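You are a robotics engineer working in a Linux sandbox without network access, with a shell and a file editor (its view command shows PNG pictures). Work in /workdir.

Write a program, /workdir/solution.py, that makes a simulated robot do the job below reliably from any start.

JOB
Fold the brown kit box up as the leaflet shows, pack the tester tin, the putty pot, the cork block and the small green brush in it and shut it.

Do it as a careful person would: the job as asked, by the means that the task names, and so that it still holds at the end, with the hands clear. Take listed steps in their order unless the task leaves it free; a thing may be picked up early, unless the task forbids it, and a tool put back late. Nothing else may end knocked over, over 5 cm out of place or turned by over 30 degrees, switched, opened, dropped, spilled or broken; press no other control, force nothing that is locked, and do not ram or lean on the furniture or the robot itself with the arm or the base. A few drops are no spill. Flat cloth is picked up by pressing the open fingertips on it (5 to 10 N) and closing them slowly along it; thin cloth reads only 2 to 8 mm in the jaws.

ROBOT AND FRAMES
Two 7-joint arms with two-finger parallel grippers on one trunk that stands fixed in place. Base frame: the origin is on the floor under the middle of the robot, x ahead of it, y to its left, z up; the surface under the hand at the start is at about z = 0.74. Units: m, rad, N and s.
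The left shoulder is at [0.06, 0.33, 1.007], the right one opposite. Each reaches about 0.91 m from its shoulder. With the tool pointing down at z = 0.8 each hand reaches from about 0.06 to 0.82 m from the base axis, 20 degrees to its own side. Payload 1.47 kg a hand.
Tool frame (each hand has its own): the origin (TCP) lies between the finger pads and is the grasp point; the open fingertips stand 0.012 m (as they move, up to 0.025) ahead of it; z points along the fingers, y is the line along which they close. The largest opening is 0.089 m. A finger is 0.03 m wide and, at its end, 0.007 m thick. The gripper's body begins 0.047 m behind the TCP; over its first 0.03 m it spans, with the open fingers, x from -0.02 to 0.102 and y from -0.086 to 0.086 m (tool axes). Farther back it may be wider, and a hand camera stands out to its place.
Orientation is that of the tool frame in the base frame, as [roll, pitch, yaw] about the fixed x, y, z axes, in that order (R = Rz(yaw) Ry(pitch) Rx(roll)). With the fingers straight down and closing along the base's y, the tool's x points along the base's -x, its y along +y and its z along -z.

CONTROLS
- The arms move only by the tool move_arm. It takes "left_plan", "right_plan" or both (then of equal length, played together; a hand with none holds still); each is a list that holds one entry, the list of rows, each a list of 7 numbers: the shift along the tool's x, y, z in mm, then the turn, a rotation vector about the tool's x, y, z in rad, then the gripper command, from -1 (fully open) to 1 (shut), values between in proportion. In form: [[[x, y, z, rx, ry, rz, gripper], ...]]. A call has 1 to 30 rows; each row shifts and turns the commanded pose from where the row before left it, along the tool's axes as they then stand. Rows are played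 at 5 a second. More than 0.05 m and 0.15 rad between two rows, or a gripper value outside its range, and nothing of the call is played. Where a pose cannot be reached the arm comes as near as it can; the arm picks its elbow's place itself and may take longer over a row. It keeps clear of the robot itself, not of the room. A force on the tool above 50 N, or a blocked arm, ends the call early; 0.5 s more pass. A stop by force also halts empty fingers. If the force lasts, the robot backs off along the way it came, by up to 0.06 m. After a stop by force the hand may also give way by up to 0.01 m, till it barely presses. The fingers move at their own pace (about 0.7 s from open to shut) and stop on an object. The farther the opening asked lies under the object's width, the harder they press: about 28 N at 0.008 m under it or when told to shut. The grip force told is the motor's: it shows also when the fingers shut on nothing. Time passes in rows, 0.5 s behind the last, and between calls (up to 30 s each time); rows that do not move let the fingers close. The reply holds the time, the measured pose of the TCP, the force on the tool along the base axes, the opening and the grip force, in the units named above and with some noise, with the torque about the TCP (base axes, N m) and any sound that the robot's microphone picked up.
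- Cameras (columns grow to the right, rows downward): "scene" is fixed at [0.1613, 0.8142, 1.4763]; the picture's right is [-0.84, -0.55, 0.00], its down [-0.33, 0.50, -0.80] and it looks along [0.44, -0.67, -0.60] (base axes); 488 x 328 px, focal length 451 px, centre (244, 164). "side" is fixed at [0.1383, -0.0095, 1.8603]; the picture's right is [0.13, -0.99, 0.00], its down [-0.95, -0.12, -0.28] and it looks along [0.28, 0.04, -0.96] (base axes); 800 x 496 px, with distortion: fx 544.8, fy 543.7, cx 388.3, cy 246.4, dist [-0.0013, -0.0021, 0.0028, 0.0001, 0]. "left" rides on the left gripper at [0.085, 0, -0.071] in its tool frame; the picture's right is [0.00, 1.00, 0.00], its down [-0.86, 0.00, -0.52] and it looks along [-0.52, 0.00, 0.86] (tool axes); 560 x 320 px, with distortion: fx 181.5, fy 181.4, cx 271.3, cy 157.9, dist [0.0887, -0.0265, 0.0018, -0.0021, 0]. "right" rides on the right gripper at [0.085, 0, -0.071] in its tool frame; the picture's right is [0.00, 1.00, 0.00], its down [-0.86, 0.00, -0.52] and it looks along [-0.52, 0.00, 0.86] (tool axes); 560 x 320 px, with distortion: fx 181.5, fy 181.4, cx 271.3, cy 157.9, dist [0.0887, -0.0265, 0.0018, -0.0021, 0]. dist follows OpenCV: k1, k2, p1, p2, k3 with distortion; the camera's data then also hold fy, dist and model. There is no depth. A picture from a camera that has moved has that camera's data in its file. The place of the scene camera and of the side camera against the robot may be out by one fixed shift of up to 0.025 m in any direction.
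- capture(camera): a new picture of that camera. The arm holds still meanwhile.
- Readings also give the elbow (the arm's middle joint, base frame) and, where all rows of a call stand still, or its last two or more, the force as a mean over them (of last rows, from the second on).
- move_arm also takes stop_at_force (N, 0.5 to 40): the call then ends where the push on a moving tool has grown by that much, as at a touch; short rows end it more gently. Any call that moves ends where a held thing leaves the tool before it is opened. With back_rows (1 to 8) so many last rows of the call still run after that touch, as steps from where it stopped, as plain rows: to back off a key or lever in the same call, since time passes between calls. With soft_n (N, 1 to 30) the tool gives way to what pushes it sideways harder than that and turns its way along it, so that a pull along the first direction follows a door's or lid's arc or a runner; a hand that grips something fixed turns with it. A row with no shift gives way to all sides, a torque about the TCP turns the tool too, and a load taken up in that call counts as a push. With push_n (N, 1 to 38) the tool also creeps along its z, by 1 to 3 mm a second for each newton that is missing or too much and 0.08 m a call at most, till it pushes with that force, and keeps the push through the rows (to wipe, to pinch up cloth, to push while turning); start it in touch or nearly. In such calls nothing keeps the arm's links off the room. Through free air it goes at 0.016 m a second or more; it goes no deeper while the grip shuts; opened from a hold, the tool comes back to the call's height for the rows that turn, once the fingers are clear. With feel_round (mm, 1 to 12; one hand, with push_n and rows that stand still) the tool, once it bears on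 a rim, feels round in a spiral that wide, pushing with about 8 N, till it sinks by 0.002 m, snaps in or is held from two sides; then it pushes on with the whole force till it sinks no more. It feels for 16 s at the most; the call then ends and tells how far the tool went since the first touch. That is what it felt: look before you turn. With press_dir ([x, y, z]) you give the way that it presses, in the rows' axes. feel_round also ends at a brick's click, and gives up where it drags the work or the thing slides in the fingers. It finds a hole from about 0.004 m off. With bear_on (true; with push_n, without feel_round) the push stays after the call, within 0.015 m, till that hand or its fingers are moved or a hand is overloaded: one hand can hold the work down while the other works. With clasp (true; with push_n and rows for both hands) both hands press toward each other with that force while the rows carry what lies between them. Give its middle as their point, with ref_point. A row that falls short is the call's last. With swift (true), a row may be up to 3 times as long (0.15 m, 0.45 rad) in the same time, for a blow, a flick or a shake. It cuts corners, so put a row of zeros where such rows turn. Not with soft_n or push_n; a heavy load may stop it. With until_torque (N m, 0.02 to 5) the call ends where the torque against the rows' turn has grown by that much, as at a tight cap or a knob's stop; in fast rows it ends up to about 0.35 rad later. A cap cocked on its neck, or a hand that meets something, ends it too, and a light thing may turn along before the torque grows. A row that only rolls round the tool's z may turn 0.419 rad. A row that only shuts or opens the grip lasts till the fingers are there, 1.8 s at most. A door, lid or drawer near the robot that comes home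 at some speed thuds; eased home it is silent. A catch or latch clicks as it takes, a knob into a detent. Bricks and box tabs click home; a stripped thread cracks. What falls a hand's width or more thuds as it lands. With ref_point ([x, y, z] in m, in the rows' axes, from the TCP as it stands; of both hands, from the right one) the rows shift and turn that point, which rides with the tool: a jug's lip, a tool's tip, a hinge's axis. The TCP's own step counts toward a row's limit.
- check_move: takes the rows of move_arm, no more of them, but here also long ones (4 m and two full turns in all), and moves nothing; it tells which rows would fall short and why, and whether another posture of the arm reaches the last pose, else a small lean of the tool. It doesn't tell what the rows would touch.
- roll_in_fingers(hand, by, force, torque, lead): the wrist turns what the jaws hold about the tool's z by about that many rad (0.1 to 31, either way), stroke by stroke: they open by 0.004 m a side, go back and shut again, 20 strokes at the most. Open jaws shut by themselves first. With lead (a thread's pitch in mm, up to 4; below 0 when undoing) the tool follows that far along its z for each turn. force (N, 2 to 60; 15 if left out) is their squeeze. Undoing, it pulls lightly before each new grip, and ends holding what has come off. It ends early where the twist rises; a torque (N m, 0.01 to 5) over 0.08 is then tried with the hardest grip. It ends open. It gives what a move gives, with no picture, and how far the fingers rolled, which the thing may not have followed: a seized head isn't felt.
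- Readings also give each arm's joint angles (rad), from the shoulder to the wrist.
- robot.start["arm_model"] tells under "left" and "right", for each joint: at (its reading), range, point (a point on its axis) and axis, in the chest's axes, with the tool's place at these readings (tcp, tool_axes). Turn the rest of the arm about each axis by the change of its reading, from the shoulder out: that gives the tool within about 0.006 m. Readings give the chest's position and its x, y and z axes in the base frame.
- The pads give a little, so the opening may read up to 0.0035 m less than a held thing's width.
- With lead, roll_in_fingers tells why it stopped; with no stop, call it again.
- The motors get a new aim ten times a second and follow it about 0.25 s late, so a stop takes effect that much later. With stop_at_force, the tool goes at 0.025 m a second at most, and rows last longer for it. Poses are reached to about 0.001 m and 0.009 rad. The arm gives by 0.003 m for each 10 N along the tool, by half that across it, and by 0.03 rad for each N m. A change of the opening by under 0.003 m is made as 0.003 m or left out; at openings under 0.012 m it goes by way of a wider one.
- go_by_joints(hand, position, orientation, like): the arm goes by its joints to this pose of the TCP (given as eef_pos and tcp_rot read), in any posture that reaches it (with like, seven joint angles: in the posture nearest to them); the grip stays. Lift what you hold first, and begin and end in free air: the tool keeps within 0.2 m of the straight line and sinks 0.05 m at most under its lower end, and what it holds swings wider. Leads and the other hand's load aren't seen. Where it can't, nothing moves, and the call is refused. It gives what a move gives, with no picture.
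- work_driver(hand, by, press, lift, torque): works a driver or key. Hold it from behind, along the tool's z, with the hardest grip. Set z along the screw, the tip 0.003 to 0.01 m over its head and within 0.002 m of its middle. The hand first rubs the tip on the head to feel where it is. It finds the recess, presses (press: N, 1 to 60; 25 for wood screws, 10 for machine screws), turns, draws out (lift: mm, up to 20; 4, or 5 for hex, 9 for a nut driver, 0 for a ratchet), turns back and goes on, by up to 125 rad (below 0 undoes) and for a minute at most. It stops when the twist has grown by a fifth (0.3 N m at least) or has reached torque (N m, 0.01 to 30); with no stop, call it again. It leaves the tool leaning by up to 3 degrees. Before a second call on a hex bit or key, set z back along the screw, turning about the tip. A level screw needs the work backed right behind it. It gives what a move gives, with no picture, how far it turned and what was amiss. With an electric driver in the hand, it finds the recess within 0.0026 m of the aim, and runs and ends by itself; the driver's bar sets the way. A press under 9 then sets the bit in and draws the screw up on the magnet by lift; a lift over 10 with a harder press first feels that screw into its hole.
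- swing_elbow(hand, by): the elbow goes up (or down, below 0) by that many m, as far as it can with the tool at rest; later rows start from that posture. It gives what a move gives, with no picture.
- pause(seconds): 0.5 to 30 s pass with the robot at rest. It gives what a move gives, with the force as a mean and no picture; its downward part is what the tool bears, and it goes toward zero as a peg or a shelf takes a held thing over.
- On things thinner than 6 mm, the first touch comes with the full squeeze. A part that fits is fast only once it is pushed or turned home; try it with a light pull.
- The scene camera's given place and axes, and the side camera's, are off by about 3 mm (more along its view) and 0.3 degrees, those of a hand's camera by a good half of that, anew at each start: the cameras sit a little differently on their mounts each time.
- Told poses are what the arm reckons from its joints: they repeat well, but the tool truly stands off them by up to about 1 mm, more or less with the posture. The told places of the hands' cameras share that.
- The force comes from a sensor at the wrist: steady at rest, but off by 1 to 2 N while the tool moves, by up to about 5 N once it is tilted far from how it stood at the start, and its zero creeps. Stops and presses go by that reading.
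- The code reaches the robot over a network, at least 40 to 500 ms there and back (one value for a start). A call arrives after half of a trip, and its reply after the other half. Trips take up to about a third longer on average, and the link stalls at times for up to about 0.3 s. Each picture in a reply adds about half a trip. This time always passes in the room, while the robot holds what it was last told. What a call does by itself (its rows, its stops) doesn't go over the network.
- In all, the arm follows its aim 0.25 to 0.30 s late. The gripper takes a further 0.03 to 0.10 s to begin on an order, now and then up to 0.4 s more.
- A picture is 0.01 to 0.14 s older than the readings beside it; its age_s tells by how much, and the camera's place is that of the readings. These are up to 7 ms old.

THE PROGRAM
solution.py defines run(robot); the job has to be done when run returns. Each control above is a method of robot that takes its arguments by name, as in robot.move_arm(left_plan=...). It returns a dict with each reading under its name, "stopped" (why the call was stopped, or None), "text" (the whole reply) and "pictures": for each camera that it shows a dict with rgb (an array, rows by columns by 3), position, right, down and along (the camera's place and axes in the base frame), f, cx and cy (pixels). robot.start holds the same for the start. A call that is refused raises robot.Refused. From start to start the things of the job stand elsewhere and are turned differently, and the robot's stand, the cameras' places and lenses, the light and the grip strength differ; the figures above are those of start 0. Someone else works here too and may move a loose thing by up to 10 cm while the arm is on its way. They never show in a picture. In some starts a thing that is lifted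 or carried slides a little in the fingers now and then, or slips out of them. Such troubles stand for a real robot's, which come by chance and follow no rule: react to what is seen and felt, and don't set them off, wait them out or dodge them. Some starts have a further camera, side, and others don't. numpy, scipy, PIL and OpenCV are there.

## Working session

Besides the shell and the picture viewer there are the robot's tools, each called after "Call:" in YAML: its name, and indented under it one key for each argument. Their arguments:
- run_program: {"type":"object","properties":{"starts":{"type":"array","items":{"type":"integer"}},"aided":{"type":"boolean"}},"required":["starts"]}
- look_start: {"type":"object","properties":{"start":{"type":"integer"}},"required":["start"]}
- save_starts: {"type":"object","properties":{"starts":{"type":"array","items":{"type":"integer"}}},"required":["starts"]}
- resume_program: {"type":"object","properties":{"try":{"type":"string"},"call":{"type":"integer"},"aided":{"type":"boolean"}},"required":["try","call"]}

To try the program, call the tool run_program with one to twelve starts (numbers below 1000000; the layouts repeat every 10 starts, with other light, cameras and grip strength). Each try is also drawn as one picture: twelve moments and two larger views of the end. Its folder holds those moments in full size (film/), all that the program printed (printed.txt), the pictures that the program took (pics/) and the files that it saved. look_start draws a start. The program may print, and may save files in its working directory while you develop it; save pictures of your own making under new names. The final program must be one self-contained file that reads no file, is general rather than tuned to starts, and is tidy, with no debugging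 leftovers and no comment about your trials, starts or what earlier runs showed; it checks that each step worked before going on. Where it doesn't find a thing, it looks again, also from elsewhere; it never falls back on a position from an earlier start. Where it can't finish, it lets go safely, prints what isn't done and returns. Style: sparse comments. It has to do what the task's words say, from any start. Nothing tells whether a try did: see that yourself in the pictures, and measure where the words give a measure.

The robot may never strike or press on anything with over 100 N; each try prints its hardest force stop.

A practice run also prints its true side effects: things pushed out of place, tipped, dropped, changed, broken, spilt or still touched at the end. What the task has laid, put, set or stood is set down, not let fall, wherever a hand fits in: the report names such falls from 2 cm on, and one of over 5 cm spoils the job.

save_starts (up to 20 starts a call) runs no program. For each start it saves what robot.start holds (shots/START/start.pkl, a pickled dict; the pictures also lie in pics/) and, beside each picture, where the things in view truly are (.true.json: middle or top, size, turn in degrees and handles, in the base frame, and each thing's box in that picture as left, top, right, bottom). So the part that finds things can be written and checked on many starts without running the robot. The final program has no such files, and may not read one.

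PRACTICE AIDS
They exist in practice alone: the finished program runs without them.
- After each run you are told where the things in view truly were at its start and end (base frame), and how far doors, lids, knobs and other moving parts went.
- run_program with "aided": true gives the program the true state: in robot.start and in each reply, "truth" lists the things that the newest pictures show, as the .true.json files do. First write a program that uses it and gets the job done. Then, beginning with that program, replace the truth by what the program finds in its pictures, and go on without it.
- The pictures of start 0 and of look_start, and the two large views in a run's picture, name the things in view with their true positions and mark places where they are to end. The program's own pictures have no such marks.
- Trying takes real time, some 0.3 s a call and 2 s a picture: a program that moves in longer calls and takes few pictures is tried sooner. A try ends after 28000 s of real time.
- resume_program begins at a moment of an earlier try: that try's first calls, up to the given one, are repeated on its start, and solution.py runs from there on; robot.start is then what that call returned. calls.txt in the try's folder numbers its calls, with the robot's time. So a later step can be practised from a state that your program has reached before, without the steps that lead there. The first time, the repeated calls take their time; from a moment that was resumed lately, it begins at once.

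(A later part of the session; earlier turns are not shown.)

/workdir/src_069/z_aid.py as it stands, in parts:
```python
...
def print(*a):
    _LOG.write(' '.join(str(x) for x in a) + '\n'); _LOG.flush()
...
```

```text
truly, at the end (base frame, m): brown kit box middle [0.471, -0.042, 0.741], turned -92.0 degrees; tester tin middle [0.468, 0.022, 0.754], turned -118.0 degrees; brown kit box inside top [0.472, -0.042, 0.743], turned -92.0 degrees; putty pot middle [0.462, -0.111, 0.754], turned 90.0 degrees; small green brush middle [0.518, -0.048, 0.751], turned 87.0 degrees; brown kit box wall top middle [0.397, -0.039, 0.79], turned to 91.4 degrees (shut 90.0, open 0.0); brown kit box lid flap middle [0.405, -0.039, 0.768], turned to 86.3 degrees (shut 90.0, open 0.0); brown kit box front wall middle [0.394, -0.039, 0.766], turned to 89.4 degrees (shut 90.0, open 0.0); brown kit box inner wall middle [0.401, -0.039, 0.766], turned to 87.7 degrees (shut 90.0, open 0.0); brown kit box lid middle [0.478, -0.043, 0.789], turned to 93.4 degrees (shut 90.0, open 0.0); brown kit box left front ear middle [0.4, 0.038, 0.766], turned to 89.6 degrees (shut 90.0, open 0.0); brown kit box right front ear middle [0.394, -0.116, 0.766], turned to 89.6 degrees (shut 90.0, open 0.0); brown kit box right lid wing middle [0.47, -0.143, 0.771], turned to 95.1 degrees (shut 90.0, open 0.0); brown kit box left lid wing middle [0.479, 0.058, 0.771], turned to 95.9 degrees (shut 90.0, open 0.0); brown kit box right side middle [0.466, -0.148, 0.766], turned to 90.4 degrees (shut 90.0, open 0.0); brown kit box left side middle [0.475, 0.064, 0.766], turned to 90.4 degrees (shut 90.0, open 0.0)
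truly, parts that move: brown kit box left side turns from 90 (shut) to 0 (open) degrees: 0 at the start, 0 to 150.6 on the way, 90.4 at the end; brown kit box left back ear turns from 90 (shut) to 0 (open) degrees: 0 at the start, -44.3 to 169.3 on the way, 89.4 at the end; brown kit box right front ear turns from 90 (shut) to 0 (open) degrees: -0 at the start, -43.4 to 162.9 on the way, 89.6 at the end; brown kit box left front ear turns from 90 (shut) to 0 (open) degrees: -0 at the start, -44.3 to 167.9 on the way, 89.6 at the end; brown kit box right side turns from 90 (shut) to 0 (open) degrees: 0 at the start, 0 to 150.4 on the way, 90.4 at the end; brown kit box front wall turns from 90 (shut) to 0 (open) degrees: -0 at the start, -0 to 90.7 on the way, 89.4 at the end; brown kit box wall top turns from 90 (shut) to 0 (open) degrees: -0 at the start, -0 to 98.2 on the way, 91.4 at the end; brown kit box inner wall turns from 90 (shut) to 0 (open) degrees: -0 at the start, -0 to 108.6 on the way, 87.7 at the end
The box is folded, packed and shut.

start 96: the program ran to its end; ended at 581 s after 261 calls; force stops 0; side effects: none; picture: runs/070_start96/film.png
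truly, at the start (base frame, m): brown kit box middle [0.548, -0.068, 0.741], turned -71.0 degrees; tester tin middle [0.41, 0.163, 0.751], turned 149.0 degrees; brown kit box inside top [0.55, -0.067, 0.743], turned -71.0 degrees; putty pot middle [0.396, -0.317, 0.751], turned -7.0 degrees; cork block middle [0.567, 0.217, 0.75], turned -112.0 degrees; small green brush middle [0.555, -0.36, 0.748], turned -157.0 degrees; brown kit box left side middle [0.506, 0.056, 0.741], turned to 0.0 degrees (shut 90.0, open 0.0); brown kit box left front ear middle [0.409, 0.023, 0.741], turned to -0.0 degrees (shut 90.0, open 0.0); brown kit box right front ear middle [0.494, -0.225, 0.741], turned to -0.0 degrees (shut 90.0, open 0.0); brown kit box inner wall middle [0.4, -0.119, 0.741], turned to -0.0 degrees (shut 90.0, open 0.0); brown kit box wall top middle [0.426, -0.11, 0.741], turned to -0.0 degrees (shut 90.0, open 0.0); brown kit box left back ear middle [0.601, 0.089, 0.741], turned to 0.0 degrees (shut 90.0, open 0.0); brown kit box front wall middle [0.453, -0.101, 0.741], turned to -0.0 degrees (shut 90.0, open 0.0); brown kit box right side middle [0.591, -0.192, 0.741], turned to 0.0 degrees (shut 90.0, open 0.0); brown kit box left lid wing middle [0.698, 0.111, 0.741], turned to 0.0 degrees (shut 90.0, open 0.0); brown kit box back wall middle [0.644, -0.035, 0.741], turned to -0.0 degrees (shut 90.0, open 0.0)
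truly, at the end (base frame, m): brown kit box middle [0.464, -0.035, 0.741], turned -93.0 degrees; tester tin middle [0.462, 0.03, 0.754], turned 113.0 degrees; brown kit box inside top [0.466, -0.035, 0.743], turned -93.0 degrees; putty pot middle [0.456, -0.104, 0.754], turned 18.0 degrees; cork block middle [0.449, -0.037, 0.753], turned -2.0 degrees; small green brush middle [0.512, -0.035, 0.751], turned -92.0 degrees; brown kit box wall top middle [0.391, -0.032, 0.791], turned to 89.7 degrees (shut 90.0, open 0.0); brown kit box lid flap middle [0.399, -0.032, 0.768], turned to 86.2 degrees (shut 90.0, open 0.0); brown kit box front wall middle [0.388, -0.031, 0.766], turned to 89.4 degrees (shut 90.0, open 0.0); brown kit box inner wall middle [0.395, -0.032, 0.766], turned to 89.4 degrees (shut 90.0, open 0.0); brown kit box lid middle [0.471, -0.035, 0.789], turned to 93.5 degrees (shut 90.0, open 0.0); brown kit box left front ear middle [0.394, 0.046, 0.766], turned to 89.6 degrees (shut 90.0, open 0.0); brown kit box right front ear middle [0.388, -0.109, 0.766], turned to 89.6 degrees (shut 90.0, open 0.0); brown kit box left lid wing middle [0.473, 0.065, 0.771], turned to 96.3 degrees (shut 90.0, open 0.0); brown kit box right lid wing middle [0.464, -0.135, 0.771], turned to 95.5 degrees (shut 90.0, open 0.0); brown kit box right side middle [0.46, -0.141, 0.766], turned to 90.0 degrees (shut 90.0, open 0.0)
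truly, parts that move: brown kit box left side turns from 90 (shut) to 0 (open) degrees: 0 at the start, 0 to 149.7 on the way, 90 at the end; brown kit box left front ear turns from 90 (shut) to 0 (open) degrees: -0 at the start, -40.8 to 169.1 on the way, 89.6 at the end; brown kit box right front ear turns from 90 (shut) to 0 (open) degrees: -0 at the start, -43.5 to 165.7 on the way, 89.6 at the end; brown kit box inner wall turns from 90 (shut) to 0 (open) degrees: -0 at the start, -0 to 108.8 on the way, 89.4 at the end; brown kit box wall top turns from 90 (shut) to 0 (open) degrees: -0 at the start, -0 to 96.8 on the way, 89.7 at the end; brown kit box left back ear turns from 90 (shut) to 0 (open) degrees: 0 at the start, -40.8 to 172 on the way, 89.4 at the end; brown kit box front wall turns from 90 (shut) to 0 (open) degrees: -0 at the start, -0 to 90.8 on the way, 89.4 at the end; brown kit box right side turns from 90 (shut) to 0 (open) degrees: 0 at the start, 0 to 150.4 on the way, 90 at the end
folding the left side: the rim was not felt
rolling the front wall into its slots: the rim slipped
The box is folded, packed and shut.

start 97: the program ran to its end; ended at 586 s after 275 calls; force stops 0; side effects: none; picture: runs/070_start97/film.png
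truly, at the start (base frame, m): brown kit box middle [0.544, -0.008, 0.741], turned -105.0 degrees; tester tin middle [0.483, 0.263, 0.751], turned -143.0 degrees; brown kit box inside top [0.546, -0.009, 0.743], turned -105.0 degrees; putty pot middle [0.445, -0.198, 0.751], turned 122.0 degrees; cork block middle [0.601, 0.247, 0.75], turned 68.0 degrees; small green brush middle [0.568, -0.262, 0.748], turned 72.0 degrees; brown kit box right front ear middle [0.412, -0.109, 0.741], turned to -0.0 degrees (shut 90.0, open 0.0); brown kit box right side middle [0.51, -0.135, 0.741], turned to 0.0 degrees (shut 90.0, open 0.0); brown kit box left front ear middle [0.479, 0.145, 0.741], turned to -0.0 degrees (shut 90.0, open 0.0); brown kit box inner wall middle [0.393, 0.032, 0.741], turned to -0.0 degrees (shut 90.0, open 0.0); brown kit box wall top middle [0.419, 0.025, 0.741], turned to -0.0 degrees (shut 90.0, open 0.0); brown kit box right back ear middle [0.608, -0.161, 0.741], turned to 0.0 degrees (shut 90.0, open 0.0); brown kit box left side middle [0.578, 0.118, 0.741], turned to 0.0 degrees (shut 90.0, open 0.0); brown kit box front wall middle [0.446, 0.018, 0.741], turned to -0.0 degrees (shut 90.0, open 0.0); brown kit box back wall middle [0.642, -0.034, 0.741], turned to -0.0 degrees (shut 90.0, open 0.0); brown kit box right lid wing middle [0.707, -0.176, 0.741], turned to 0.0 degrees (shut 90.0, open 0.0)
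truly, at the end (base frame, m): brown kit box middle [0.47, -0.039, 0.741], turned -94.0 degrees; tester tin middle [0.468, 0.025, 0.754], turned 177.0 degrees; brown kit box inside top [0.471, -0.039, 0.743], turned -94.0 degrees; putty pot middle [0.457, -0.106, 0.754], turned 143.0 degrees; cork block middle [0.452, -0.041, 0.753], turned 175.0 degrees; small green brush middle [0.516, -0.043, 0.751], turned 85.0 degrees; brown kit box wall top middle [0.396, -0.034, 0.791], turned to 88.3 degrees (shut 90.0, open 0.0); brown kit box lid flap middle [0.404, -0.034, 0.768], turned to 86.2 degrees (shut 90.0, open 0.0); brown kit box front wall middle [0.393, -0.034, 0.766], turned to 89.4 degrees (shut 90.0, open 0.0); brown kit box lid middle [0.477, -0.039, 0.789], turned to 93.4 degrees (shut 90.0, open 0.0); brown kit box inner wall middle [0.4, -0.034, 0.767], turned to 90.9 degrees (shut 90.0, open 0.0); brown kit box left front ear middle [0.402, 0.043, 0.766], turned to 89.6 degrees (shut 90.0, open 0.0); brown kit box right front ear middle [0.391, -0.111, 0.766], turned to 89.6 degrees (shut 90.0, open 0.0); brown kit box right lid wing middle [0.467, -0.14, 0.771], turned to 92.9 degrees (shut 90.0, open 0.0); brown kit box left lid wing middle [0.481, 0.061, 0.771], turned to 94.4 degrees (shut 90.0, open 0.0); brown kit box right side middle [0.462, -0.145, 0.766], turned to 90.4 degrees (shut 90.0, open 0.0)
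truly, parts that move: brown kit box right front ear turns from 90 (shut) to 0 (open) degrees: -0 at the start, -45.7 to 165.8 on the way, 89.6 at the end; brown kit box right side turns from 90 (shut) to 0 (open) degrees: 0 at the start, 0 to 151 on the way, 90.4 at the end; brown kit box left front ear turns from 90 (shut) to 0 (open) degrees: -0 at the start, -40 to 162.2 on the way, 89.6 at the end; brown kit box inner wall turns from 90 (shut) to 0 (open) degrees: -0 at the start, -0 to 109 on the way, 90.9 at the end; brown kit box wall top turns from 90 (shut) to 0 (open) degrees: -0 at the start, -0 to 98.3 on the way, 88.3 at the end; brown kit box right back ear turns from 90 (shut) to 0 (open) degrees: 0 at the start, -45.7 to 166.3 on the way, 89.5 at the end; brown kit box left side turns from 90 (shut) to 0 (open) degrees: 0 at the start, 0 to 149.5 on the way, 90.2 at the end; brown kit box front wall turns from 90 (shut) to 0 (open) degrees: -0 at the start, -0 to 90.6 on the way, 89.4 at the end
packing the cork block: the grip missed
The box is folded, packed and shut.

start 98: the program ran to its end; ended at 488 s after 241 calls; force stops 0; side effects: none; picture: runs/070_start98/film.png
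truly, at the start (base frame, m): brown kit box middle [0.519, -0.129, 0.741], turned -89.0 degrees; tester tin middle [0.36, 0.149, 0.751], turned -139.0 degrees; brown kit box inside top [0.521, -0.129, 0.743], turned -89.0 degrees; putty pot middle [0.341, -0.325, 0.751], turned -12.0 degrees; cork block middle [0.511, 0.165, 0.75], turned -37.0 degrees; small green brush middle [0.476, -0.387, 0.748], turned 41.0 degrees; brown kit box right front ear middle [0.419, -0.262, 0.741], turned to -0.0 degrees (shut 90.0, open 0.0); brown kit box left front ear middle [0.415, 0.0, 0.741], turned to -0.0 degrees (shut 90.0, open 0.0); brown kit box right side middle [0.522, -0.261, 0.741], turned to 0.0 degrees (shut 90.0, open 0.0); brown kit box left side middle [0.517, 0.002, 0.741], turned to 0.0 degrees (shut 90.0, open 0.0); brown kit box wall top middle [0.39, -0.132, 0.741], turned to -0.0 degrees (shut 90.0, open 0.0); brown kit box inner wall middle [0.363, -0.132, 0.741], turned to -0.0 degrees (shut 90.0, open 0.0); brown kit box front wall middle [0.418, -0.131, 0.741], turned to -0.0 degrees (shut 90.0, open 0.0); brown kit box right back ear middle [0.623, -0.258, 0.741], turned to 0.0 degrees (shut 90.0, open 0.0); brown kit box left back ear middle [0.618, 0.003, 0.741], turned to 0.0 degrees (shut 90.0, open 0.0); brown kit box back wall middle [0.621, -0.128, 0.741], turned to -0.0 degrees (shut 90.0, open 0.0)
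truly, at the end (base frame, m): brown kit box middle [0.467, -0.071, 0.741], turned -93.0 degrees; tester tin middle [0.463, -0.006, 0.754], turned -171.0 degrees; brown kit box inside top [0.468, -0.071, 0.743], turned -93.0 degrees; putty pot middle [0.456, -0.138, 0.754], turned 13.0 degrees; small green brush middle [0.512, -0.072, 0.751], turned 87.0 degrees; brown kit box wall top middle [0.393, -0.067, 0.791], turned to 87.0 degrees (shut 90.0, open 0.0); brown kit box lid flap middle [0.402, -0.067, 0.768], turned to 86.4 degrees (shut 90.0, open 0.0); brown kit box lid middle [0.474, -0.071, 0.79], turned to 93.2 degrees (shut 90.0, open 0.0); brown kit box inner wall middle [0.397, -0.067, 0.767], turned to 92.1 degrees (shut 90.0, open 0.0); brown kit box front wall middle [0.39, -0.067, 0.766], turned to 89.4 degrees (shut 90.0, open 0.0); brown kit box left front ear middle [0.398, 0.01, 0.766], turned to 89.6 degrees (shut 90.0, open 0.0); brown kit box right front ear middle [0.389, -0.144, 0.766], turned to 89.6 degrees (shut 90.0, open 0.0); brown kit box right lid wing middle [0.465, -0.172, 0.771], turned to 93.1 degrees (shut 90.0, open 0.0); brown kit box left lid wing middle [0.476, 0.029, 0.771], turned to 94.4 degrees (shut 90.0, open 0.0); brown kit box right side middle [0.461, -0.177, 0.766], turned to 90.0 degrees (shut 90.0, open 0.0); brown kit box left side middle [0.472, 0.035, 0.766], turned to 89.9 degrees (shut 90.0, open 0.0)
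truly, parts that move: brown kit box right front ear turns from 90 (shut) to 0 (open) degrees: -0 at the start, -43.8 to 165.9 on the way, 89.6 at the end; brown kit box left front ear turns from 90 (shut) to 0 (open) degrees: -0 at the start, -32.4 to 164.2 on the way, 89.6 at the end; brown kit box right side turns from 90 (shut) to 0 (open) degrees: 0 at the start, 0 to 150.5 on the way, 90 at the end; brown kit box left side turns from 90 (shut) to 0 (open) degrees: 0 at the start, 0 to 147.8 on the way, 89.9 at the end; brown kit box wall top turns from 90 (shut) to 0 (open) degrees: -0 at the start, -0 to 96.7 on the way, 87 at the end; brown kit box inner wall turns from 90 (shut) to 0 (open) degrees: -0 at the start, -0 to 109 on the way, 92.1 at the end; brown kit box front wall turns from 90 (shut) to 0 (open) degrees: -0 at the start, -0 to 90.6 on the way, 89.4 at the end; brown kit box right back ear turns from 90 (shut) to 0 (open) degrees: 0 at the start, -43.8 to 163.7 on the way, 89.4 at the end
The box is folded, packed and shut.

start 99: the program ran to its end; ended at 556 s after 282 calls; force stops 0; side effects: none; picture: runs/070_start99/film.png
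truly, at the start (base frame, m): brown kit box middle [0.457, 0.085, 0.741], turned -105.0 degrees; tester tin middle [0.377, 0.361, 0.751], turned -52.0 degrees; brown kit box inside top [0.458, 0.085, 0.743], turned -105.0 degrees; putty pot middle [0.377, -0.151, 0.751], turned -13.0 degrees; cork block middle [0.489, 0.372, 0.75], turned 56.0 degrees; small green brush middle [0.513, -0.281, 0.748], turned 57.0 degrees; brown kit box right side middle [0.423, -0.041, 0.741], turned to 0.0 degrees (shut 90.0, open 0.0); brown kit box right front ear middle [0.324, -0.015, 0.741], turned to -0.0 degrees (shut 90.0, open 0.0); brown kit box right back ear middle [0.521, -0.067, 0.741], turned to 0.0 degrees (shut 90.0, open 0.0); brown kit box left front ear middle [0.391, 0.238, 0.741], turned to -0.0 degrees (shut 90.0, open 0.0); brown kit box front wall middle [0.359, 0.111, 0.741], turned to -0.0 degrees (shut 90.0, open 0.0); brown kit box wall top middle [0.332, 0.118, 0.741], turned to -0.0 degrees (shut 90.0, open 0.0); brown kit box left side middle [0.49, 0.212, 0.741], turned to 0.0 degrees (shut 90.0, open 0.0); brown kit box inner wall middle [0.305, 0.125, 0.741], turned to -0.0 degrees (shut 90.0, open 0.0); brown kit box back wall middle [0.555, 0.06, 0.741], turned to -0.0 degrees (shut 90.0, open 0.0); brown kit box right lid wing middle [0.62, -0.082, 0.741], turned to 0.0 degrees (shut 90.0, open 0.0)
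truly, at the end (base frame, m): brown kit box middle [0.468, -0.037, 0.741], turned -94.0 degrees; tester tin middle [0.465, 0.029, 0.754], turned -91.0 degrees; brown kit box inside top [0.47, -0.037, 0.743], turned -94.0 degrees; putty pot middle [0.458, -0.104, 0.754], turned 14.0 degrees; cork block middle [0.45, -0.037, 0.753], turned 176.0 degrees; small green brush middle [0.515, -0.043, 0.751], turned 86.0 degrees; brown kit box wall top middle [0.395, -0.032, 0.791], turned to 86.3 degrees (shut 90.0, open 0.0); brown kit box lid flap middle [0.403, -0.032, 0.769], turned to 86.6 degrees (shut 90.0, open 0.0); brown kit box inner wall middle [0.399, -0.032, 0.767], turned to 92.8 degrees (shut 90.0, open 0.0); brown kit box front wall middle [0.392, -0.032, 0.766], turned to 89.4 degrees (shut 90.0, open 0.0); brown kit box lid middle [0.475, -0.037, 0.79], turned to 93.1 degrees (shut 90.0, open 0.0); brown kit box left front ear middle [0.4, 0.045, 0.766], turned to 89.6 degrees (shut 90.0, open 0.0); brown kit box right front ear middle [0.39, -0.109, 0.766], turned to 89.6 degrees (shut 90.0, open 0.0); brown kit box left lid wing middle [0.479, 0.063, 0.771], turned to 95.8 degrees (shut 90.0, open 0.0); brown kit box right lid wing middle [0.466, -0.137, 0.771], turned to 94.1 degrees (shut 90.0, open 0.0); brown kit box right side middle [0.461, -0.143, 0.766], turned to 89.8 degrees (shut 90.0, open 0.0)
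truly, parts that move: brown kit box right side turns from 90 (shut) to 0 (open) degrees: 0 at the start, 0 to 150.2 on the way, 89.8 at the end; brown kit box right front ear turns from 90 (shut) to 0 (open) degrees: -0 at the start, -42.9 to 166 on the way, 89.6 at the end; brown kit box right back ear turns from 90 (shut) to 0 (open) degrees: 0 at the start, -42.8 to 164.9 on the way, 89.4 at the end; brown kit box left front ear turns from 90 (shut) to 0 (open) degrees: -0 at the start, -41.7 to 165.8 on the way, 89.6 at the end; brown kit box front wall turns from 90 (shut) to 0 (open) degrees: -0 at the start, -0 to 90.6 on the way, 89.4 at the end; brown kit box wall top turns from 90 (shut) to 0 (open) degrees: -0 at the start, -0 to 94.9 on the way, 86.3 at the end; brown kit box left side turns from 90 (shut) to 0 (open) degrees: 0 at the start, 0 to 150 on the way, 89.7 at the end; brown kit box inner wall turns from 90 (shut) to 0 (open) degrees: -0 at the start, -0 to 108.9 on the way, 92.8 at the end
rolling the front wall into its slots: the rim slipped
folding the flap: the rim was not felt
folding the right wing: the rim was not felt
The box is folded, packed and shut.
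```

View /workdir/runs/070_start94/film.png

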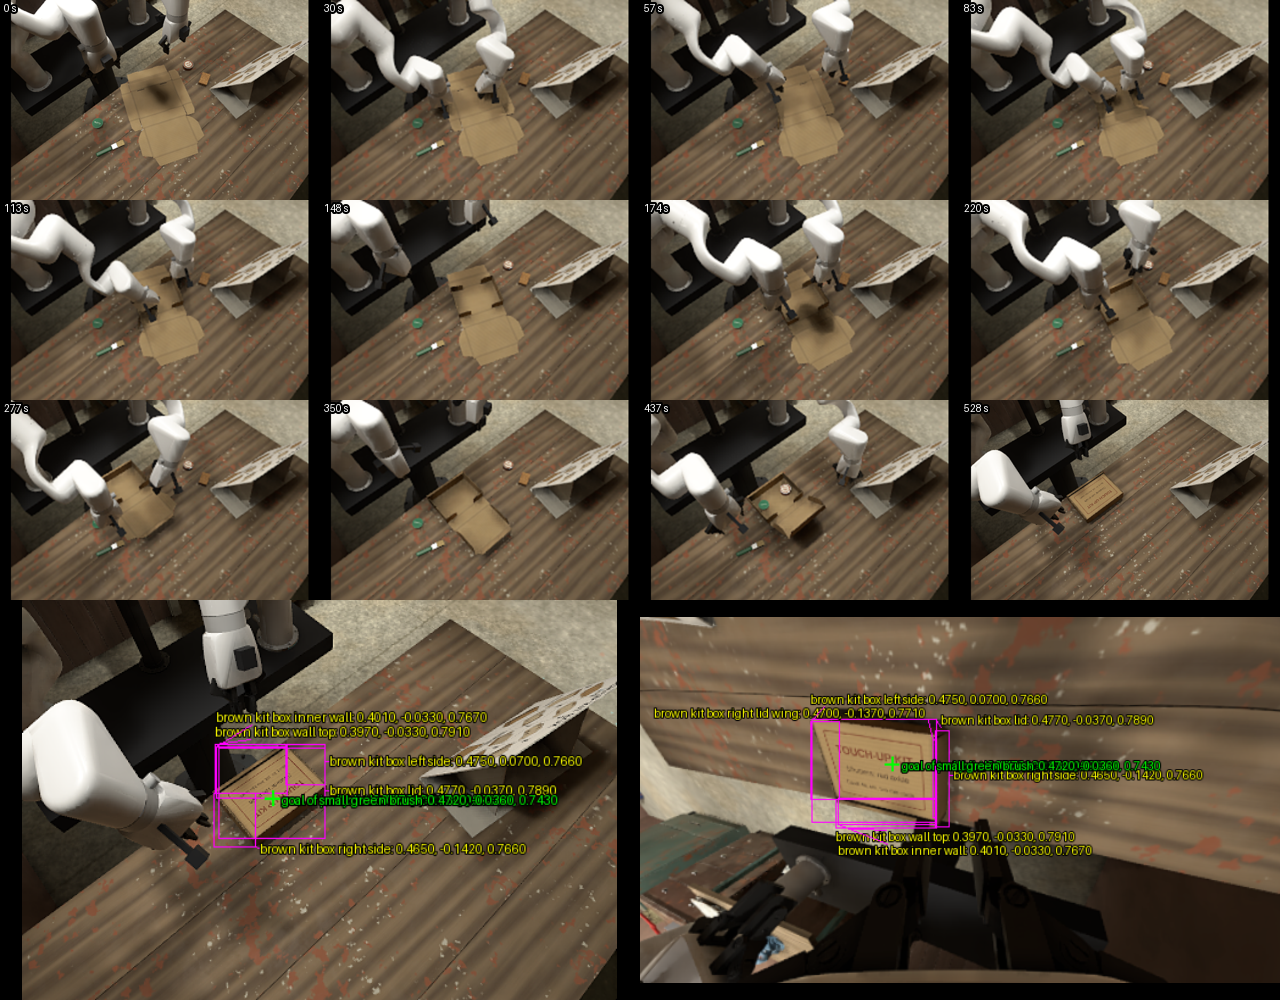

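```bash
cd /workdir && ls runs/070_start94 runs/070_start94/film && ls runs/070_start94/pics | tail -16 && tail -40 runs/070_start94/calls.txt | cut -c1-150
```

```text
runs/070_start94:
calls.txt
film
film.png
pics
printed.txt
solution.py

runs/070_start94/film:
00_0s.png
01_30s.png
02_57s.png
03_83s.png
04_113s.png
05_148s.png
06_174s.png
07_220s.png
08_277s.png
09_350s.png
10_437s.png
11_528s.png
264_left.json
264_left.png
265_right.json
265_right.png
274_left.json
274_left.png
275_right.json
275_right.png
279_left.json
279_left.png
280_right.json
280_right.png
304_left.json
304_left.png
305_right.json
305_right.png
228 458.7 s move_arm
229 459.9 s move_arm
230 462.1 s move_arm
231 464.2 s move_arm
232 466.0 s move_arm
233 467.8 s move_arm
234 467.8 s capture
235 467.9 s capture
236 472.2 s move_arm
237 476.5 s go_by_joints
238 478.5 s move_arm
239 478.6 s capture
240 478.7 s capture
241 482.1 s move_arm
242 484.0 s move_arm
243 486.8 s move_arm
244 488.0 s move_arm
245 489.2 s move_arm
246 492.2 s move_arm
247 494.6 s move_arm
248 496.0 s move_arm
249 497.4 s move_arm
250 498.4 s move_arm
251 499.2 s move_arm
252 500.3 s move_arm
253 502.0 s move_arm
254 503.6 s move_arm
255 508.2 s pause
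256 509.6 s move_arm
257 510.7 s move_arm
258 515.3 s pause
259 518.4 s move_arm
260 520.0 s pause
261 520.8 s move_arm
262 520.9 s capture
263 521.0 s capture
264 523.2 s move_arm
265 524.6 s move_arm
266 526.2 s pause
267 527.6 s move_arm
```

```bash
cd /workdir && cat > /tmp/mont.py <<'E'
import glob, cv2, numpy as np, json
tiles=[]; ends=[]
for s in range(90,100):
    fs=sorted(glob.glob(f'runs/070_start{s}/pics/*_right.png'))
    im=cv2.imread(fs[-3])[20:260,90:470].copy()
    cv2.putText(im,str(s),(5,20),0,0.7,(0,255,255),2); tiles.append(im)
    e=cv2.imread(sorted(glob.glob(f'runs/070_start{s}/film/*.png'))[-1])
    e=cv2.resize(e,(400,269)); cv2.putText(e,str(s),(5,20),0,0.7,(0,255,255),2); ends.append(e)
for name,t in (('inside',tiles),('ends',ends)):
    t=t+[np.zeros_like(t[0])]*2
    cv2.imwrite(f'/tmp/{name}_070.png',np.vstack([np.hstack(t[i:i+4]) for i in (0,4,8)]))
E
python3 /tmp/mont.py; for s in 90 91 92 93 94 95 96 97 98 99; do cmp solution.py runs/070_start$s/solution.py; done
```

```text
(no output)
```

View /tmp/inside_070.png

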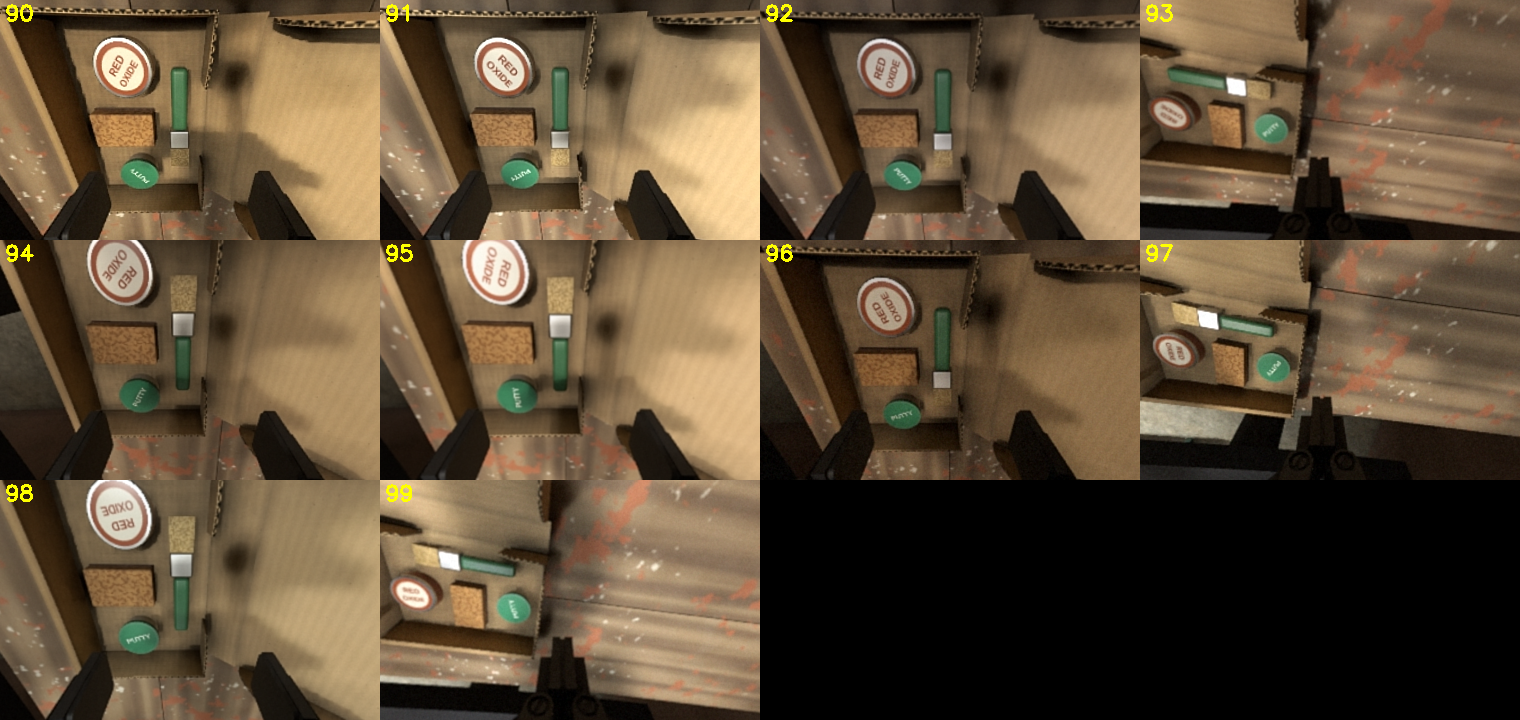

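View /tmp/ends_070.png

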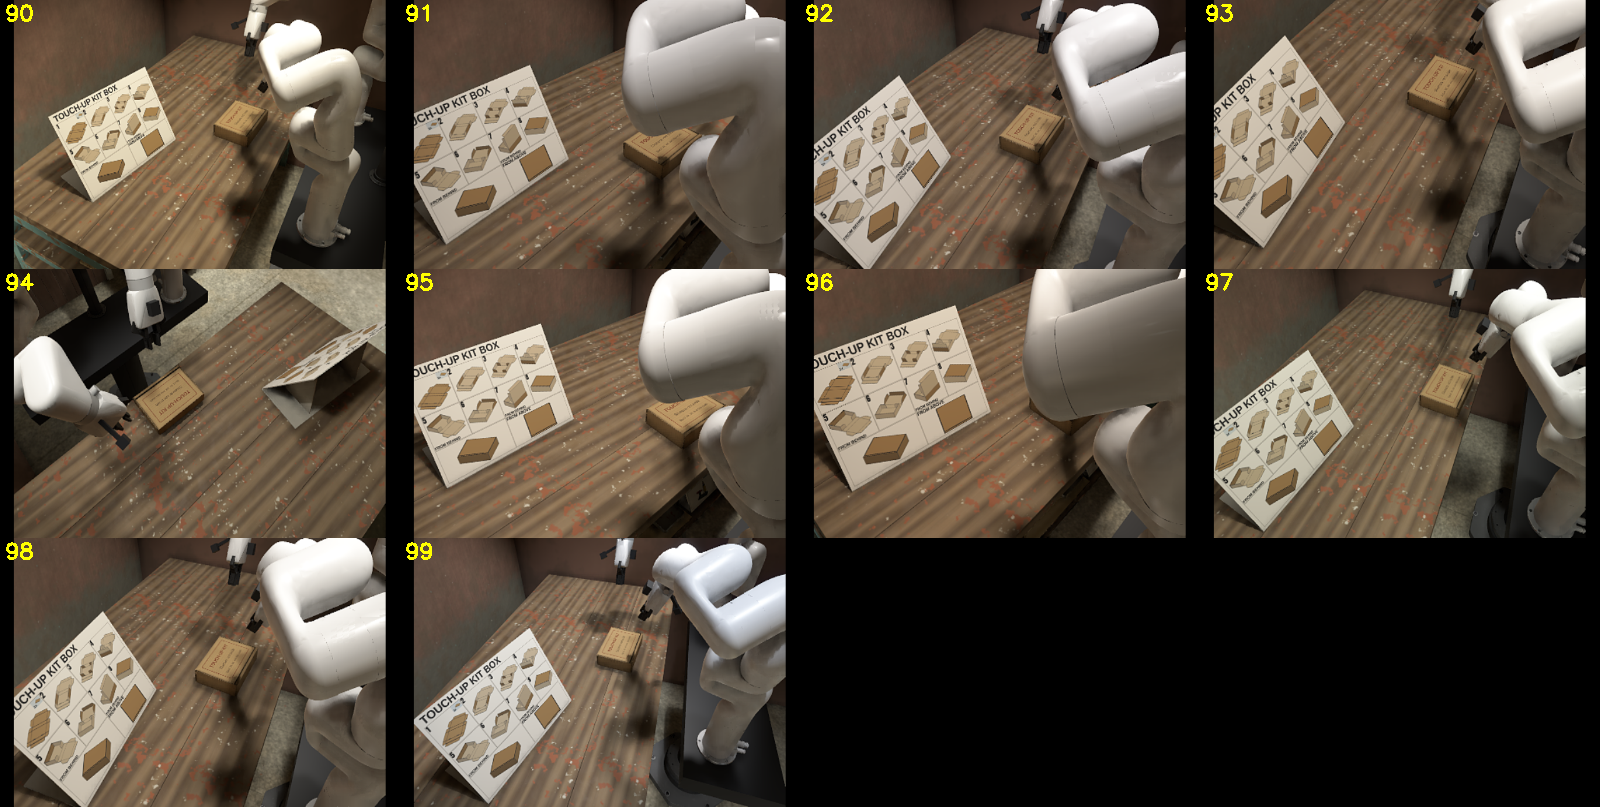

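```bash
cd /workdir && python3 - <<'E'
import ast, re, collections
src=open('solution.py').read(); t=ast.parse(src)
words=collections.Counter(re.findall(r'[A-Za-z_]\w*',src))
for n in ast.walk(t):
    if isinstance(n,(ast.FunctionDef,ast.ClassDef)) and words[n.name]<2: print('unused def',n.name,n.lineno)
    if isinstance(n,ast.Name) and isinstance(n.ctx,ast.Store) and words[n.id]<2: print('unused var',n.id,n.lineno)
    if isinstance(n,(ast.Import,ast.ImportFrom)):
        for a in n.names:
            if words[(a.asname or a.name)]<2: print('unused import',a.name)
print('longest',max(map(len,src.split('\n'))))
E
grep -n '#\|"""' solution.py | cut -c1-150 | head -130; grep -n 'print(' solution.py
```

```text
unused def run 1547
longest 133
1:"""Folds the kit box, packs the four things and shuts the lid. Lengths are in mm, angles in degrees."""
21:# Postures of either arm with the hand at its home place.
26:# Places of either hand from which it sees the whole table: x, y to its own side, z, turn.
31:    """A step went wrong and may be tried again."""
35:    """The box lies too near the table's edge."""
39:    """A step could not be done."""
92:    """The box's axes: origin under the middle of its floor, x toward the lid, y left, z up."""
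116:# The hands. A pose is (TCP, rotation, opening).
119:    """Fingers down; the camera is toward the robot at turn 0, inward at 90, ahead at 180."""
137:    """The tool's lean from the vertical, and about how far the wrist is rolled from its middle."""
154:    """The shut fingertips meet a face of this normal at the point."""
160:    """Distance of each point from the gripper."""
172:    """An arm's joints, and how far they give under a load."""
181:        """mm per N at a point of the tool."""
193:    """Moves both arms through lists of poses and keeps the newest readings."""
215:        """The aim at which the hand stands at the pose and pushes with the force."""
233:        """With the hands free and at rest, their poses tell the commanded ones again."""
266:        """With slipping, it is no trouble if the card slides out of the fingers."""
295:        """Goes to the home place with the joints as in the posture."""
304:        """An arm that finds the other in its way gets a second turn."""
313:        """Takes the load off the hand and lifts it, with the fingertips to at least that height."""
319:        """Poses between two poses, rolling the way round that the wrist allows."""
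332:# The box. Panel: parent, a point of its crease, the way from the crease to its free end, its flat outline.
376:    """Rotation and shift that take each panel from the flat sheet to where it is folded."""
386:    """The free end of the inner wall: how far out from the floor's crease, and how high."""
403:# The things: length, width, height, the width and the place along it where it is gripped.
428:    """For each pose (x, y, yaw) of the box, how far the nearest point is from a patch (x0, x1, y0, y1) of it."""
440:# Seeing
446:    """A hand camera's picture as colour maps that tell the things from the table. The hands are blanked out."""
493:        """Marks the points' convex hull."""
513:        """Above zero where the picture has the card's colour, judged by the box and the table round it."""
526:    """The image's values at these pixels; nan outside of it."""
544:    """The points as they lie for each pose (x, y, yaw) on the table."""
551:    """Poses on a grid round this one."""
573:    """Points along the flat sheet's rims and creases: panel, the panel across the crease (or -1), point, way out."""
590:    """Each panel's outline as half-planes a x + b y <= c."""
602:    """The edges of the folded box that a view shows, each as a pair of points on its two sides."""
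616:        # A rim shows its outermost corner, a crease its inner corner from within and else its outer one.
635:        """The first panel on the line of sight to each point, and how far behind the point it is met."""
646:        """Above zero where an edge shows as it should; reach is in pixels to each side."""
660:    """The box's place and fold angles, as they fit the views."""
675:        """How well the edges in sight show."""
689:        """Panels that hang on each other are tried together, in their usual states."""
702:    """Fits the named angles and the box's place: near the pose, or near one of the poses if that fits better."""
725:# A thing's coloured patches: the map that shows it, by how much, its edge, its height, how far down its sides show too.
733:    """For each pose, how well each point of the thing's edges shows; reach is in mm to each side."""
744:    """The thing's best pose near any of the places, and how clearly the best view shows it there."""
765:    """Points of the table that the leaflet stands on or hides."""
780:    """Poses of the fingertips' leading edge in the plane across a crease: u outward from it, z up."""
789:        """At the rim of a panel of this radius, or that far below the rim."""
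798:        """Shifts the crease so that the hand, where it stands, is at the rim of the flat panel."""
815:    # Finding the box and the things
818:        """Looks over the whole table, from more places until the box and the needed things are found."""
849:        """Looks from where the hands are; tells whether that was enough."""
859:    # Getting about
862:        """Fingers down, turned against the box as nearly as the wrist allows, leaning to the hand's own side."""
867:        """Out of the other hand's way, with a good view of the box."""
882:        """The joints drift as the hands go about; the next step begins from these postures with room to move."""
886:        """Low hands go up along straight lines as far as they can, and the rest of the way by their joints."""
896:        """Brings the hands over their work and looks; follows the box or the thing if it has moved."""
909:        """Looks, and works until a look shows that it is done."""
926:        """Takes the load off both hands, lets go, lifts and opens them: halted fingers stay slack till they move."""
946:        """The camera ahead, or turned inward as far as the leaflet demands."""
954:        """Room for a finger beside the rim, at each of these places along it."""
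961:    # Folding
964:        """The hand that holds the card down, at a height over its spot. It leans away from the other hand."""
974:        """Slides a finger over the table against the rim of a flat panel."""
992:        """Lifts a panel's rim by friction, gets under it and bends it so far that it springs back to its place."""
1017:            # The ears meet the walls here, and need time to give way.
1024:        """crease() is where the finger works, spot() the holder's place, rest the angles after springing back."""
1098:        """The fingers on both sides of the front wall."""
1172:        """The fingertip that far from the inner wall's end; it bears with its other edge once that end points down."""
1186:        """The finger keeps dragging toward the inner wall's end, so that the bend goes into the wall top's crease."""
1193:        """Pinches the two walls together, rocking so that the tabs ride over the floor."""
1210:        """The other hand eases its pinch so that the tabs drop to their slots, and this one presses them home."""
1225:                # Under load the tabs drop before they can spring past the slots.
1233:    # Sliding the box to where the arms can work on it
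1236:        """Places for the box, and a cost for getting there past the things on the table."""
1293:    # Raising the back wall and shutting the lid
1296:        """Pinches the flap and carries it round the back wall's crease."""
1352:        """One hand holds the front wall down, this one pushes the lid over from behind."""
1376:        """This hand backs the box up and eases the lid down while the other bends the flap in behind the front wall."""
1386:            """One finger is behind the back wall, the other on the lid."""
1414:    # Packing
1417:        """Where a thing is to lie in the box, and the hand's turn that puts it there."""
1427:        """The grip on a thing that keeps the hand best clear of everything else."""
1496:    # The stages of the job
1503:        """The hand on the side toward which the lid points."""
920:                print(f'{what}: {hitch}')
1555:        print('The box is folded, packed and shut.')
1557:        print(f'Stopped at {trouble}. Not done: {", ".join(stages)}.')
```

```bash
cd /workdir && sed -n 312,482p src/d_job.py
```

```text
                    self.H.wait(1.5)
                    self.H.move({h: [on_ear(end, t) for t in (145, 125, 105)] + [on_ear(end, 86, 6), beside(end * 100, 142)]})
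                    self.angles[name] = 88
            self.H.move({h: [beside(-45, y) for y in (142, 122, 113, 113, 138)]})

        self.step(f'folding the {h} ears', lambda: self.hover(goals, tuple(ears.values())),
                  lambda: min(self.angles[n] for n in ears.values()) > 72, work)
        self.angles.update(dict.fromkeys(ears.values(), 90))

    def astride(self, h, x, y, z, opening, tilt=0):
        """The fingers on both sides of the front wall."""
        R = rot(self.B.d(0, -1), tilt) @ self.upright(h, 270, x, SIGN[h] * y, 15)
        return tip(self.B.p(x, SIGN[h] * (y + 0.27 * (z - 20)), z), R, opening)

    def fold_front(self, h):
        H, s, o, spot = self.H, SIGN[h], OTHER[h], (32,)
        presses, slides, lifted = [], [], []
        H.heard = ''

        def across(x, y):
            return Crease(self.B.p(x, s * y), self.B.d(-1, 0), self.upright(h, 270, -190, s * y))

        def state():
            return [self.angles[n] for n in FRONT]

        def flat():
            return sum(state()) < 80 and (not lifted or front_rim(*state())[1] < 11)

        def rolled():
            return sum(state()) > 215

        def goals():
            return {h: across(-129 if sum(state()) < 80 else -76.5, 18).at(61, self.HOVER),
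                    o: self.holder(o, *spot, height=self.HOVER)}

        def make_room():
            slides.append(o)
            lifted.clear()
            self.back_off()
            self.slide(self.place_inland, o, self.astride_side)

        def work():
            if s * self.B.p(-140, 0)[1] < -142 and not slides and not rolled():
                return make_room()
            holding = {o: self.hold_down(o, spot, 30, (-11, 0))}
            if flat():
                lifted.append(h)
                try:
                    self.lift_front(h, across(-129, 18), holding)
                except Brink:
                    return make_room()
                self.raise_front(h, across(-76.5, 35), (0, 0, 0))
            elif sum(state()) < 80:
                lifted.clear()
                C = across(-76.5, 35)
                p, R, w = self.on_inner(h, C, *state())
                H.move({h: [(p + 16 * C.out + z * UP, R, w) for z in (30, 0)], **holding})
                self.raise_front(h, C, state())
            elif not rolled():
                C = across(-76.5, 35)
                H.move({h: [C.at(75, 100), C.at(75, 62)], **holding})
                H.move({h: [C.at(*k) for k in ((45, 62), (28, 62), (10, 63), (-8, 63), (-22, 60))]})
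            if not rolled():
                self.roll_front(h, across(-76.5, 35))
            self.pinch_front(o)
            self.lock_front(h, across(-76.5, 20).R)
            presses.append(h)
            self.angles.update(dict.fromkeys(FRONT, 90))

        self.step('rolling the front wall into its slots', lambda: self.hover(goals, FRONT),
                  lambda: rolled() and ('click' in H.heard or len(presses) > 1), work, tries=6)
        self.angles.update(dict.fromkeys(FRONT, 90))

    def lift_front(self, h, C, holding):
        H, seen = self.H, C.foot
        self.meet_rim(h, C, 51, holding)
        self.B = Frame(*(self.B.o + C.foot - seen)[:2], self.B.yaw)
        loads = {t: C.load(t, np.interp(t, [0, 8, 40, 65], [12, 18, 18, 14]), np.interp(t, [0, 3, 30], [0.5, 1.5, 5.3]))
                 for t in (0, 0.5, 2, 5, 9, 15, 22, 30, 40, 50, 62)}
        H.move({h: [H.pressing(h, C.arc(t, 51), load) for t, load in loads.items()]})
        expect(H.force(h) @ C.out > 2.5, 'the rim slipped')
        H.move({h: [C.arc(50, 48), C.arc(36, 51), C.arc(28, 62), C.at(62, 20), C.at(60, 5)]})

    def on_inner(self, h, C, wall, top, inner, force=0, below=18):
        """The fingertip that far from the inner wall's end; it bears with its other edge once that end points down."""
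        total = wall + top + inner
        u, z = front_rim(wall, top, inner) + CARD / 2 * ray(total - 90) - below * ray(max(total, 90))
        thickness = abs(C.out @ C.R) @ A([30, 12, 0])
        u -= thickness * np.clip((total - 172) / 30, 0, 1)
        return self.H.pressing(h, C.at(u, max(z, 3)), C.load(total, 0, force))

    def raise_front(self, h, C, state):
        stages = ((0, 7, 5), (0, 14, 11), (4, 22, 16), (10, 30, 20), (20, 36, 22), (32, 38, 22), (45, 38, 20),
                  (57, 36, 20, 3), (69, 36, 20, 3), (80, 36, 20, 3), (88, 40, 20, 4, 17))
        self.H.move({h: [self.on_inner(h, C, *k) for k in stages if sum(k[:3]) > sum(state)]})
        expect(self.H.force(h) @ (C.out + UP) > 2.2, 'the wall did not come up')

    def roll_front(self, h, C):
        """The finger keeps dragging toward the inner wall's end, so that the bend goes into the wall top's crease."""
        H = self.H
        H.move({h: [self.on_inner(h, C, 89, *k) for k in ((52, 20, 6, 14), (68, 21, 7, 13), (82, 22, 8, 15))]})
        expect(norm(H.force(h)) < 20, 'the ears are in the way')
        H.move({h: [self.on_inner(h, C, 89, 90, *k) for k in ((28, 8, 15), (38, 8, 12.5), (48, 7, 10))]})

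    def pinch_front(self, h):
        """Pinches the two walls together, rocking so that the tabs ride over the floor."""
        H, B, s = self.H, self.B, SIGN[h]

        def pinch(x, z, opening, tilt=0):
            return self.astride(h, x, 68, z, opening, tilt)

        halfway = tip(B.p(0, s * 110, 110), self.upright(h, 225, 0, s * 110, 20))
        H.move({h: H.rise(h, 55) + [halfway, pinch(-61, 100, 72)]}, swift=True)
        H.move({h: [pinch(-61, z, 72) for z in (60, 26, 26, 13)] + [pinch(-61, 10, 50), STAY, STAY]})
        H.move({h: [pinch(-64, 10, 37), pinch(-67, 10, 24), STAY]})
        H.move({h: [pinch(-68.5, 10, 0), pinch(-71.5, 10, 0), STAY]})
        for _ in range(12):
            if H.width(h) > 12:
                H.move({h: [pinch(-71.5, 10, 0, tilt) for tilt in (1.5, 3, 3, 3, 1.5, 0)]}, slipping=True)
        expect(5 < H.width(h) < 15, 'the two walls did not come together')

    def lock_front(self, h, R):
        """The other hand eases its pinch so that the tabs drop to their slots, and this one presses them home."""
        H, B, s, o = self.H, self.B, SIGN[h], OTHER[h]

        def pinch(opening, x=-73, z=10):
            return self.astride(o, x, 68, z, opening)

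        def on_top(z, force=0):
            return H.pressing(h, tip(B.p(-72, s * 20, z), R), -force * UP)

        H.move({o: [pinch(0), STAY], h: H.rise(h, 72) + [on_top(66)]})
        H.move({o: [pinch(16), STAY], h: [on_top(61), on_top(58)]}, slipping=True)
        for force in (8, 28):
            H.move({h: [on_top(52, force), STAY]}, slipping=True)
        for _ in range(2):
            if 'click' not in H.heard:
                # Under load the tabs drop before they can spring past the slots.
                H.move({h: [on_top(58)], o: [STAY, pinch(0), STAY, STAY, STAY]}, slipping=True)
                H.move({h: [on_top(52, force) for force in (8, 18, 28)]}, slipping=True)
                H.move({o: [pinch(14), STAY, STAY], h: [STAY, STAY, on_top(51, 32)]}, slipping=True)
        H.move({h: [on_top(52, 10)], o: [pinch(26), STAY, pinch(50, -66), pinch(76, -58), STAY, pinch(76, -58, 80)]},
               slipping=True)
        H.move({h: [on_top(53), on_top(70)]}, slipping=True)

    # Sliding the box to where the arms can work on it

    def candidates(self, xs, patches, yaw):
        """Places for the box, and a cost for getting there past the things on the table."""
        _, y0, yaw0 = self.B.pose
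        turns = np.linspace(yaw0, yaw, 7)
        grid = np.meshgrid(xs, y0 + np.arange(-150, 151, 10), turns)
        poses = np.column_stack([g.ravel() for g in grid])
        cost = 0.15 * abs(poses[:, 1] - SIGN[self.free] * 40) + 2 * abs(poses[:, 2] - turns[-1])
        for patch in patches:
            enough = min(12, self.room(self.B.pose[None], patch)[0])
            for k in (0.2, 0.4, 0.6, 0.8, 1):
                cost += 20 * np.maximum(0, enough - self.room(self.B.pose + k * (poses - self.B.pose), patch))
        return poses, cost

    def place_inland(self):
        x, y, yaw = self.B.pose
        poses, cost = self.candidates([x + 35], [(-180, 130, -110, 110), (130, 309, -144, 144)], 0.6 * yaw)
        return Frame(*poses[np.argmin(cost + 0.3 * abs(poses[:, 1] - np.clip(y, -60, 60)))])

    def place_for_lid(self):
        s = SIGN[self.free]
        poses, cost = self.candidates(np.arange(340, 451, 10), [(-78, 130, -110, 110), (130, 309, -144, 144)], 2 * s)
        rim = poses[:, :2] + 325 * ray(poses[:, 2]).T
        cost += 5 * np.maximum(0, norm(rim - A([60, s * 318])) - 685) + 1.5 * abs(poses[:, 0] - 395)
        for h in HANDS:
```

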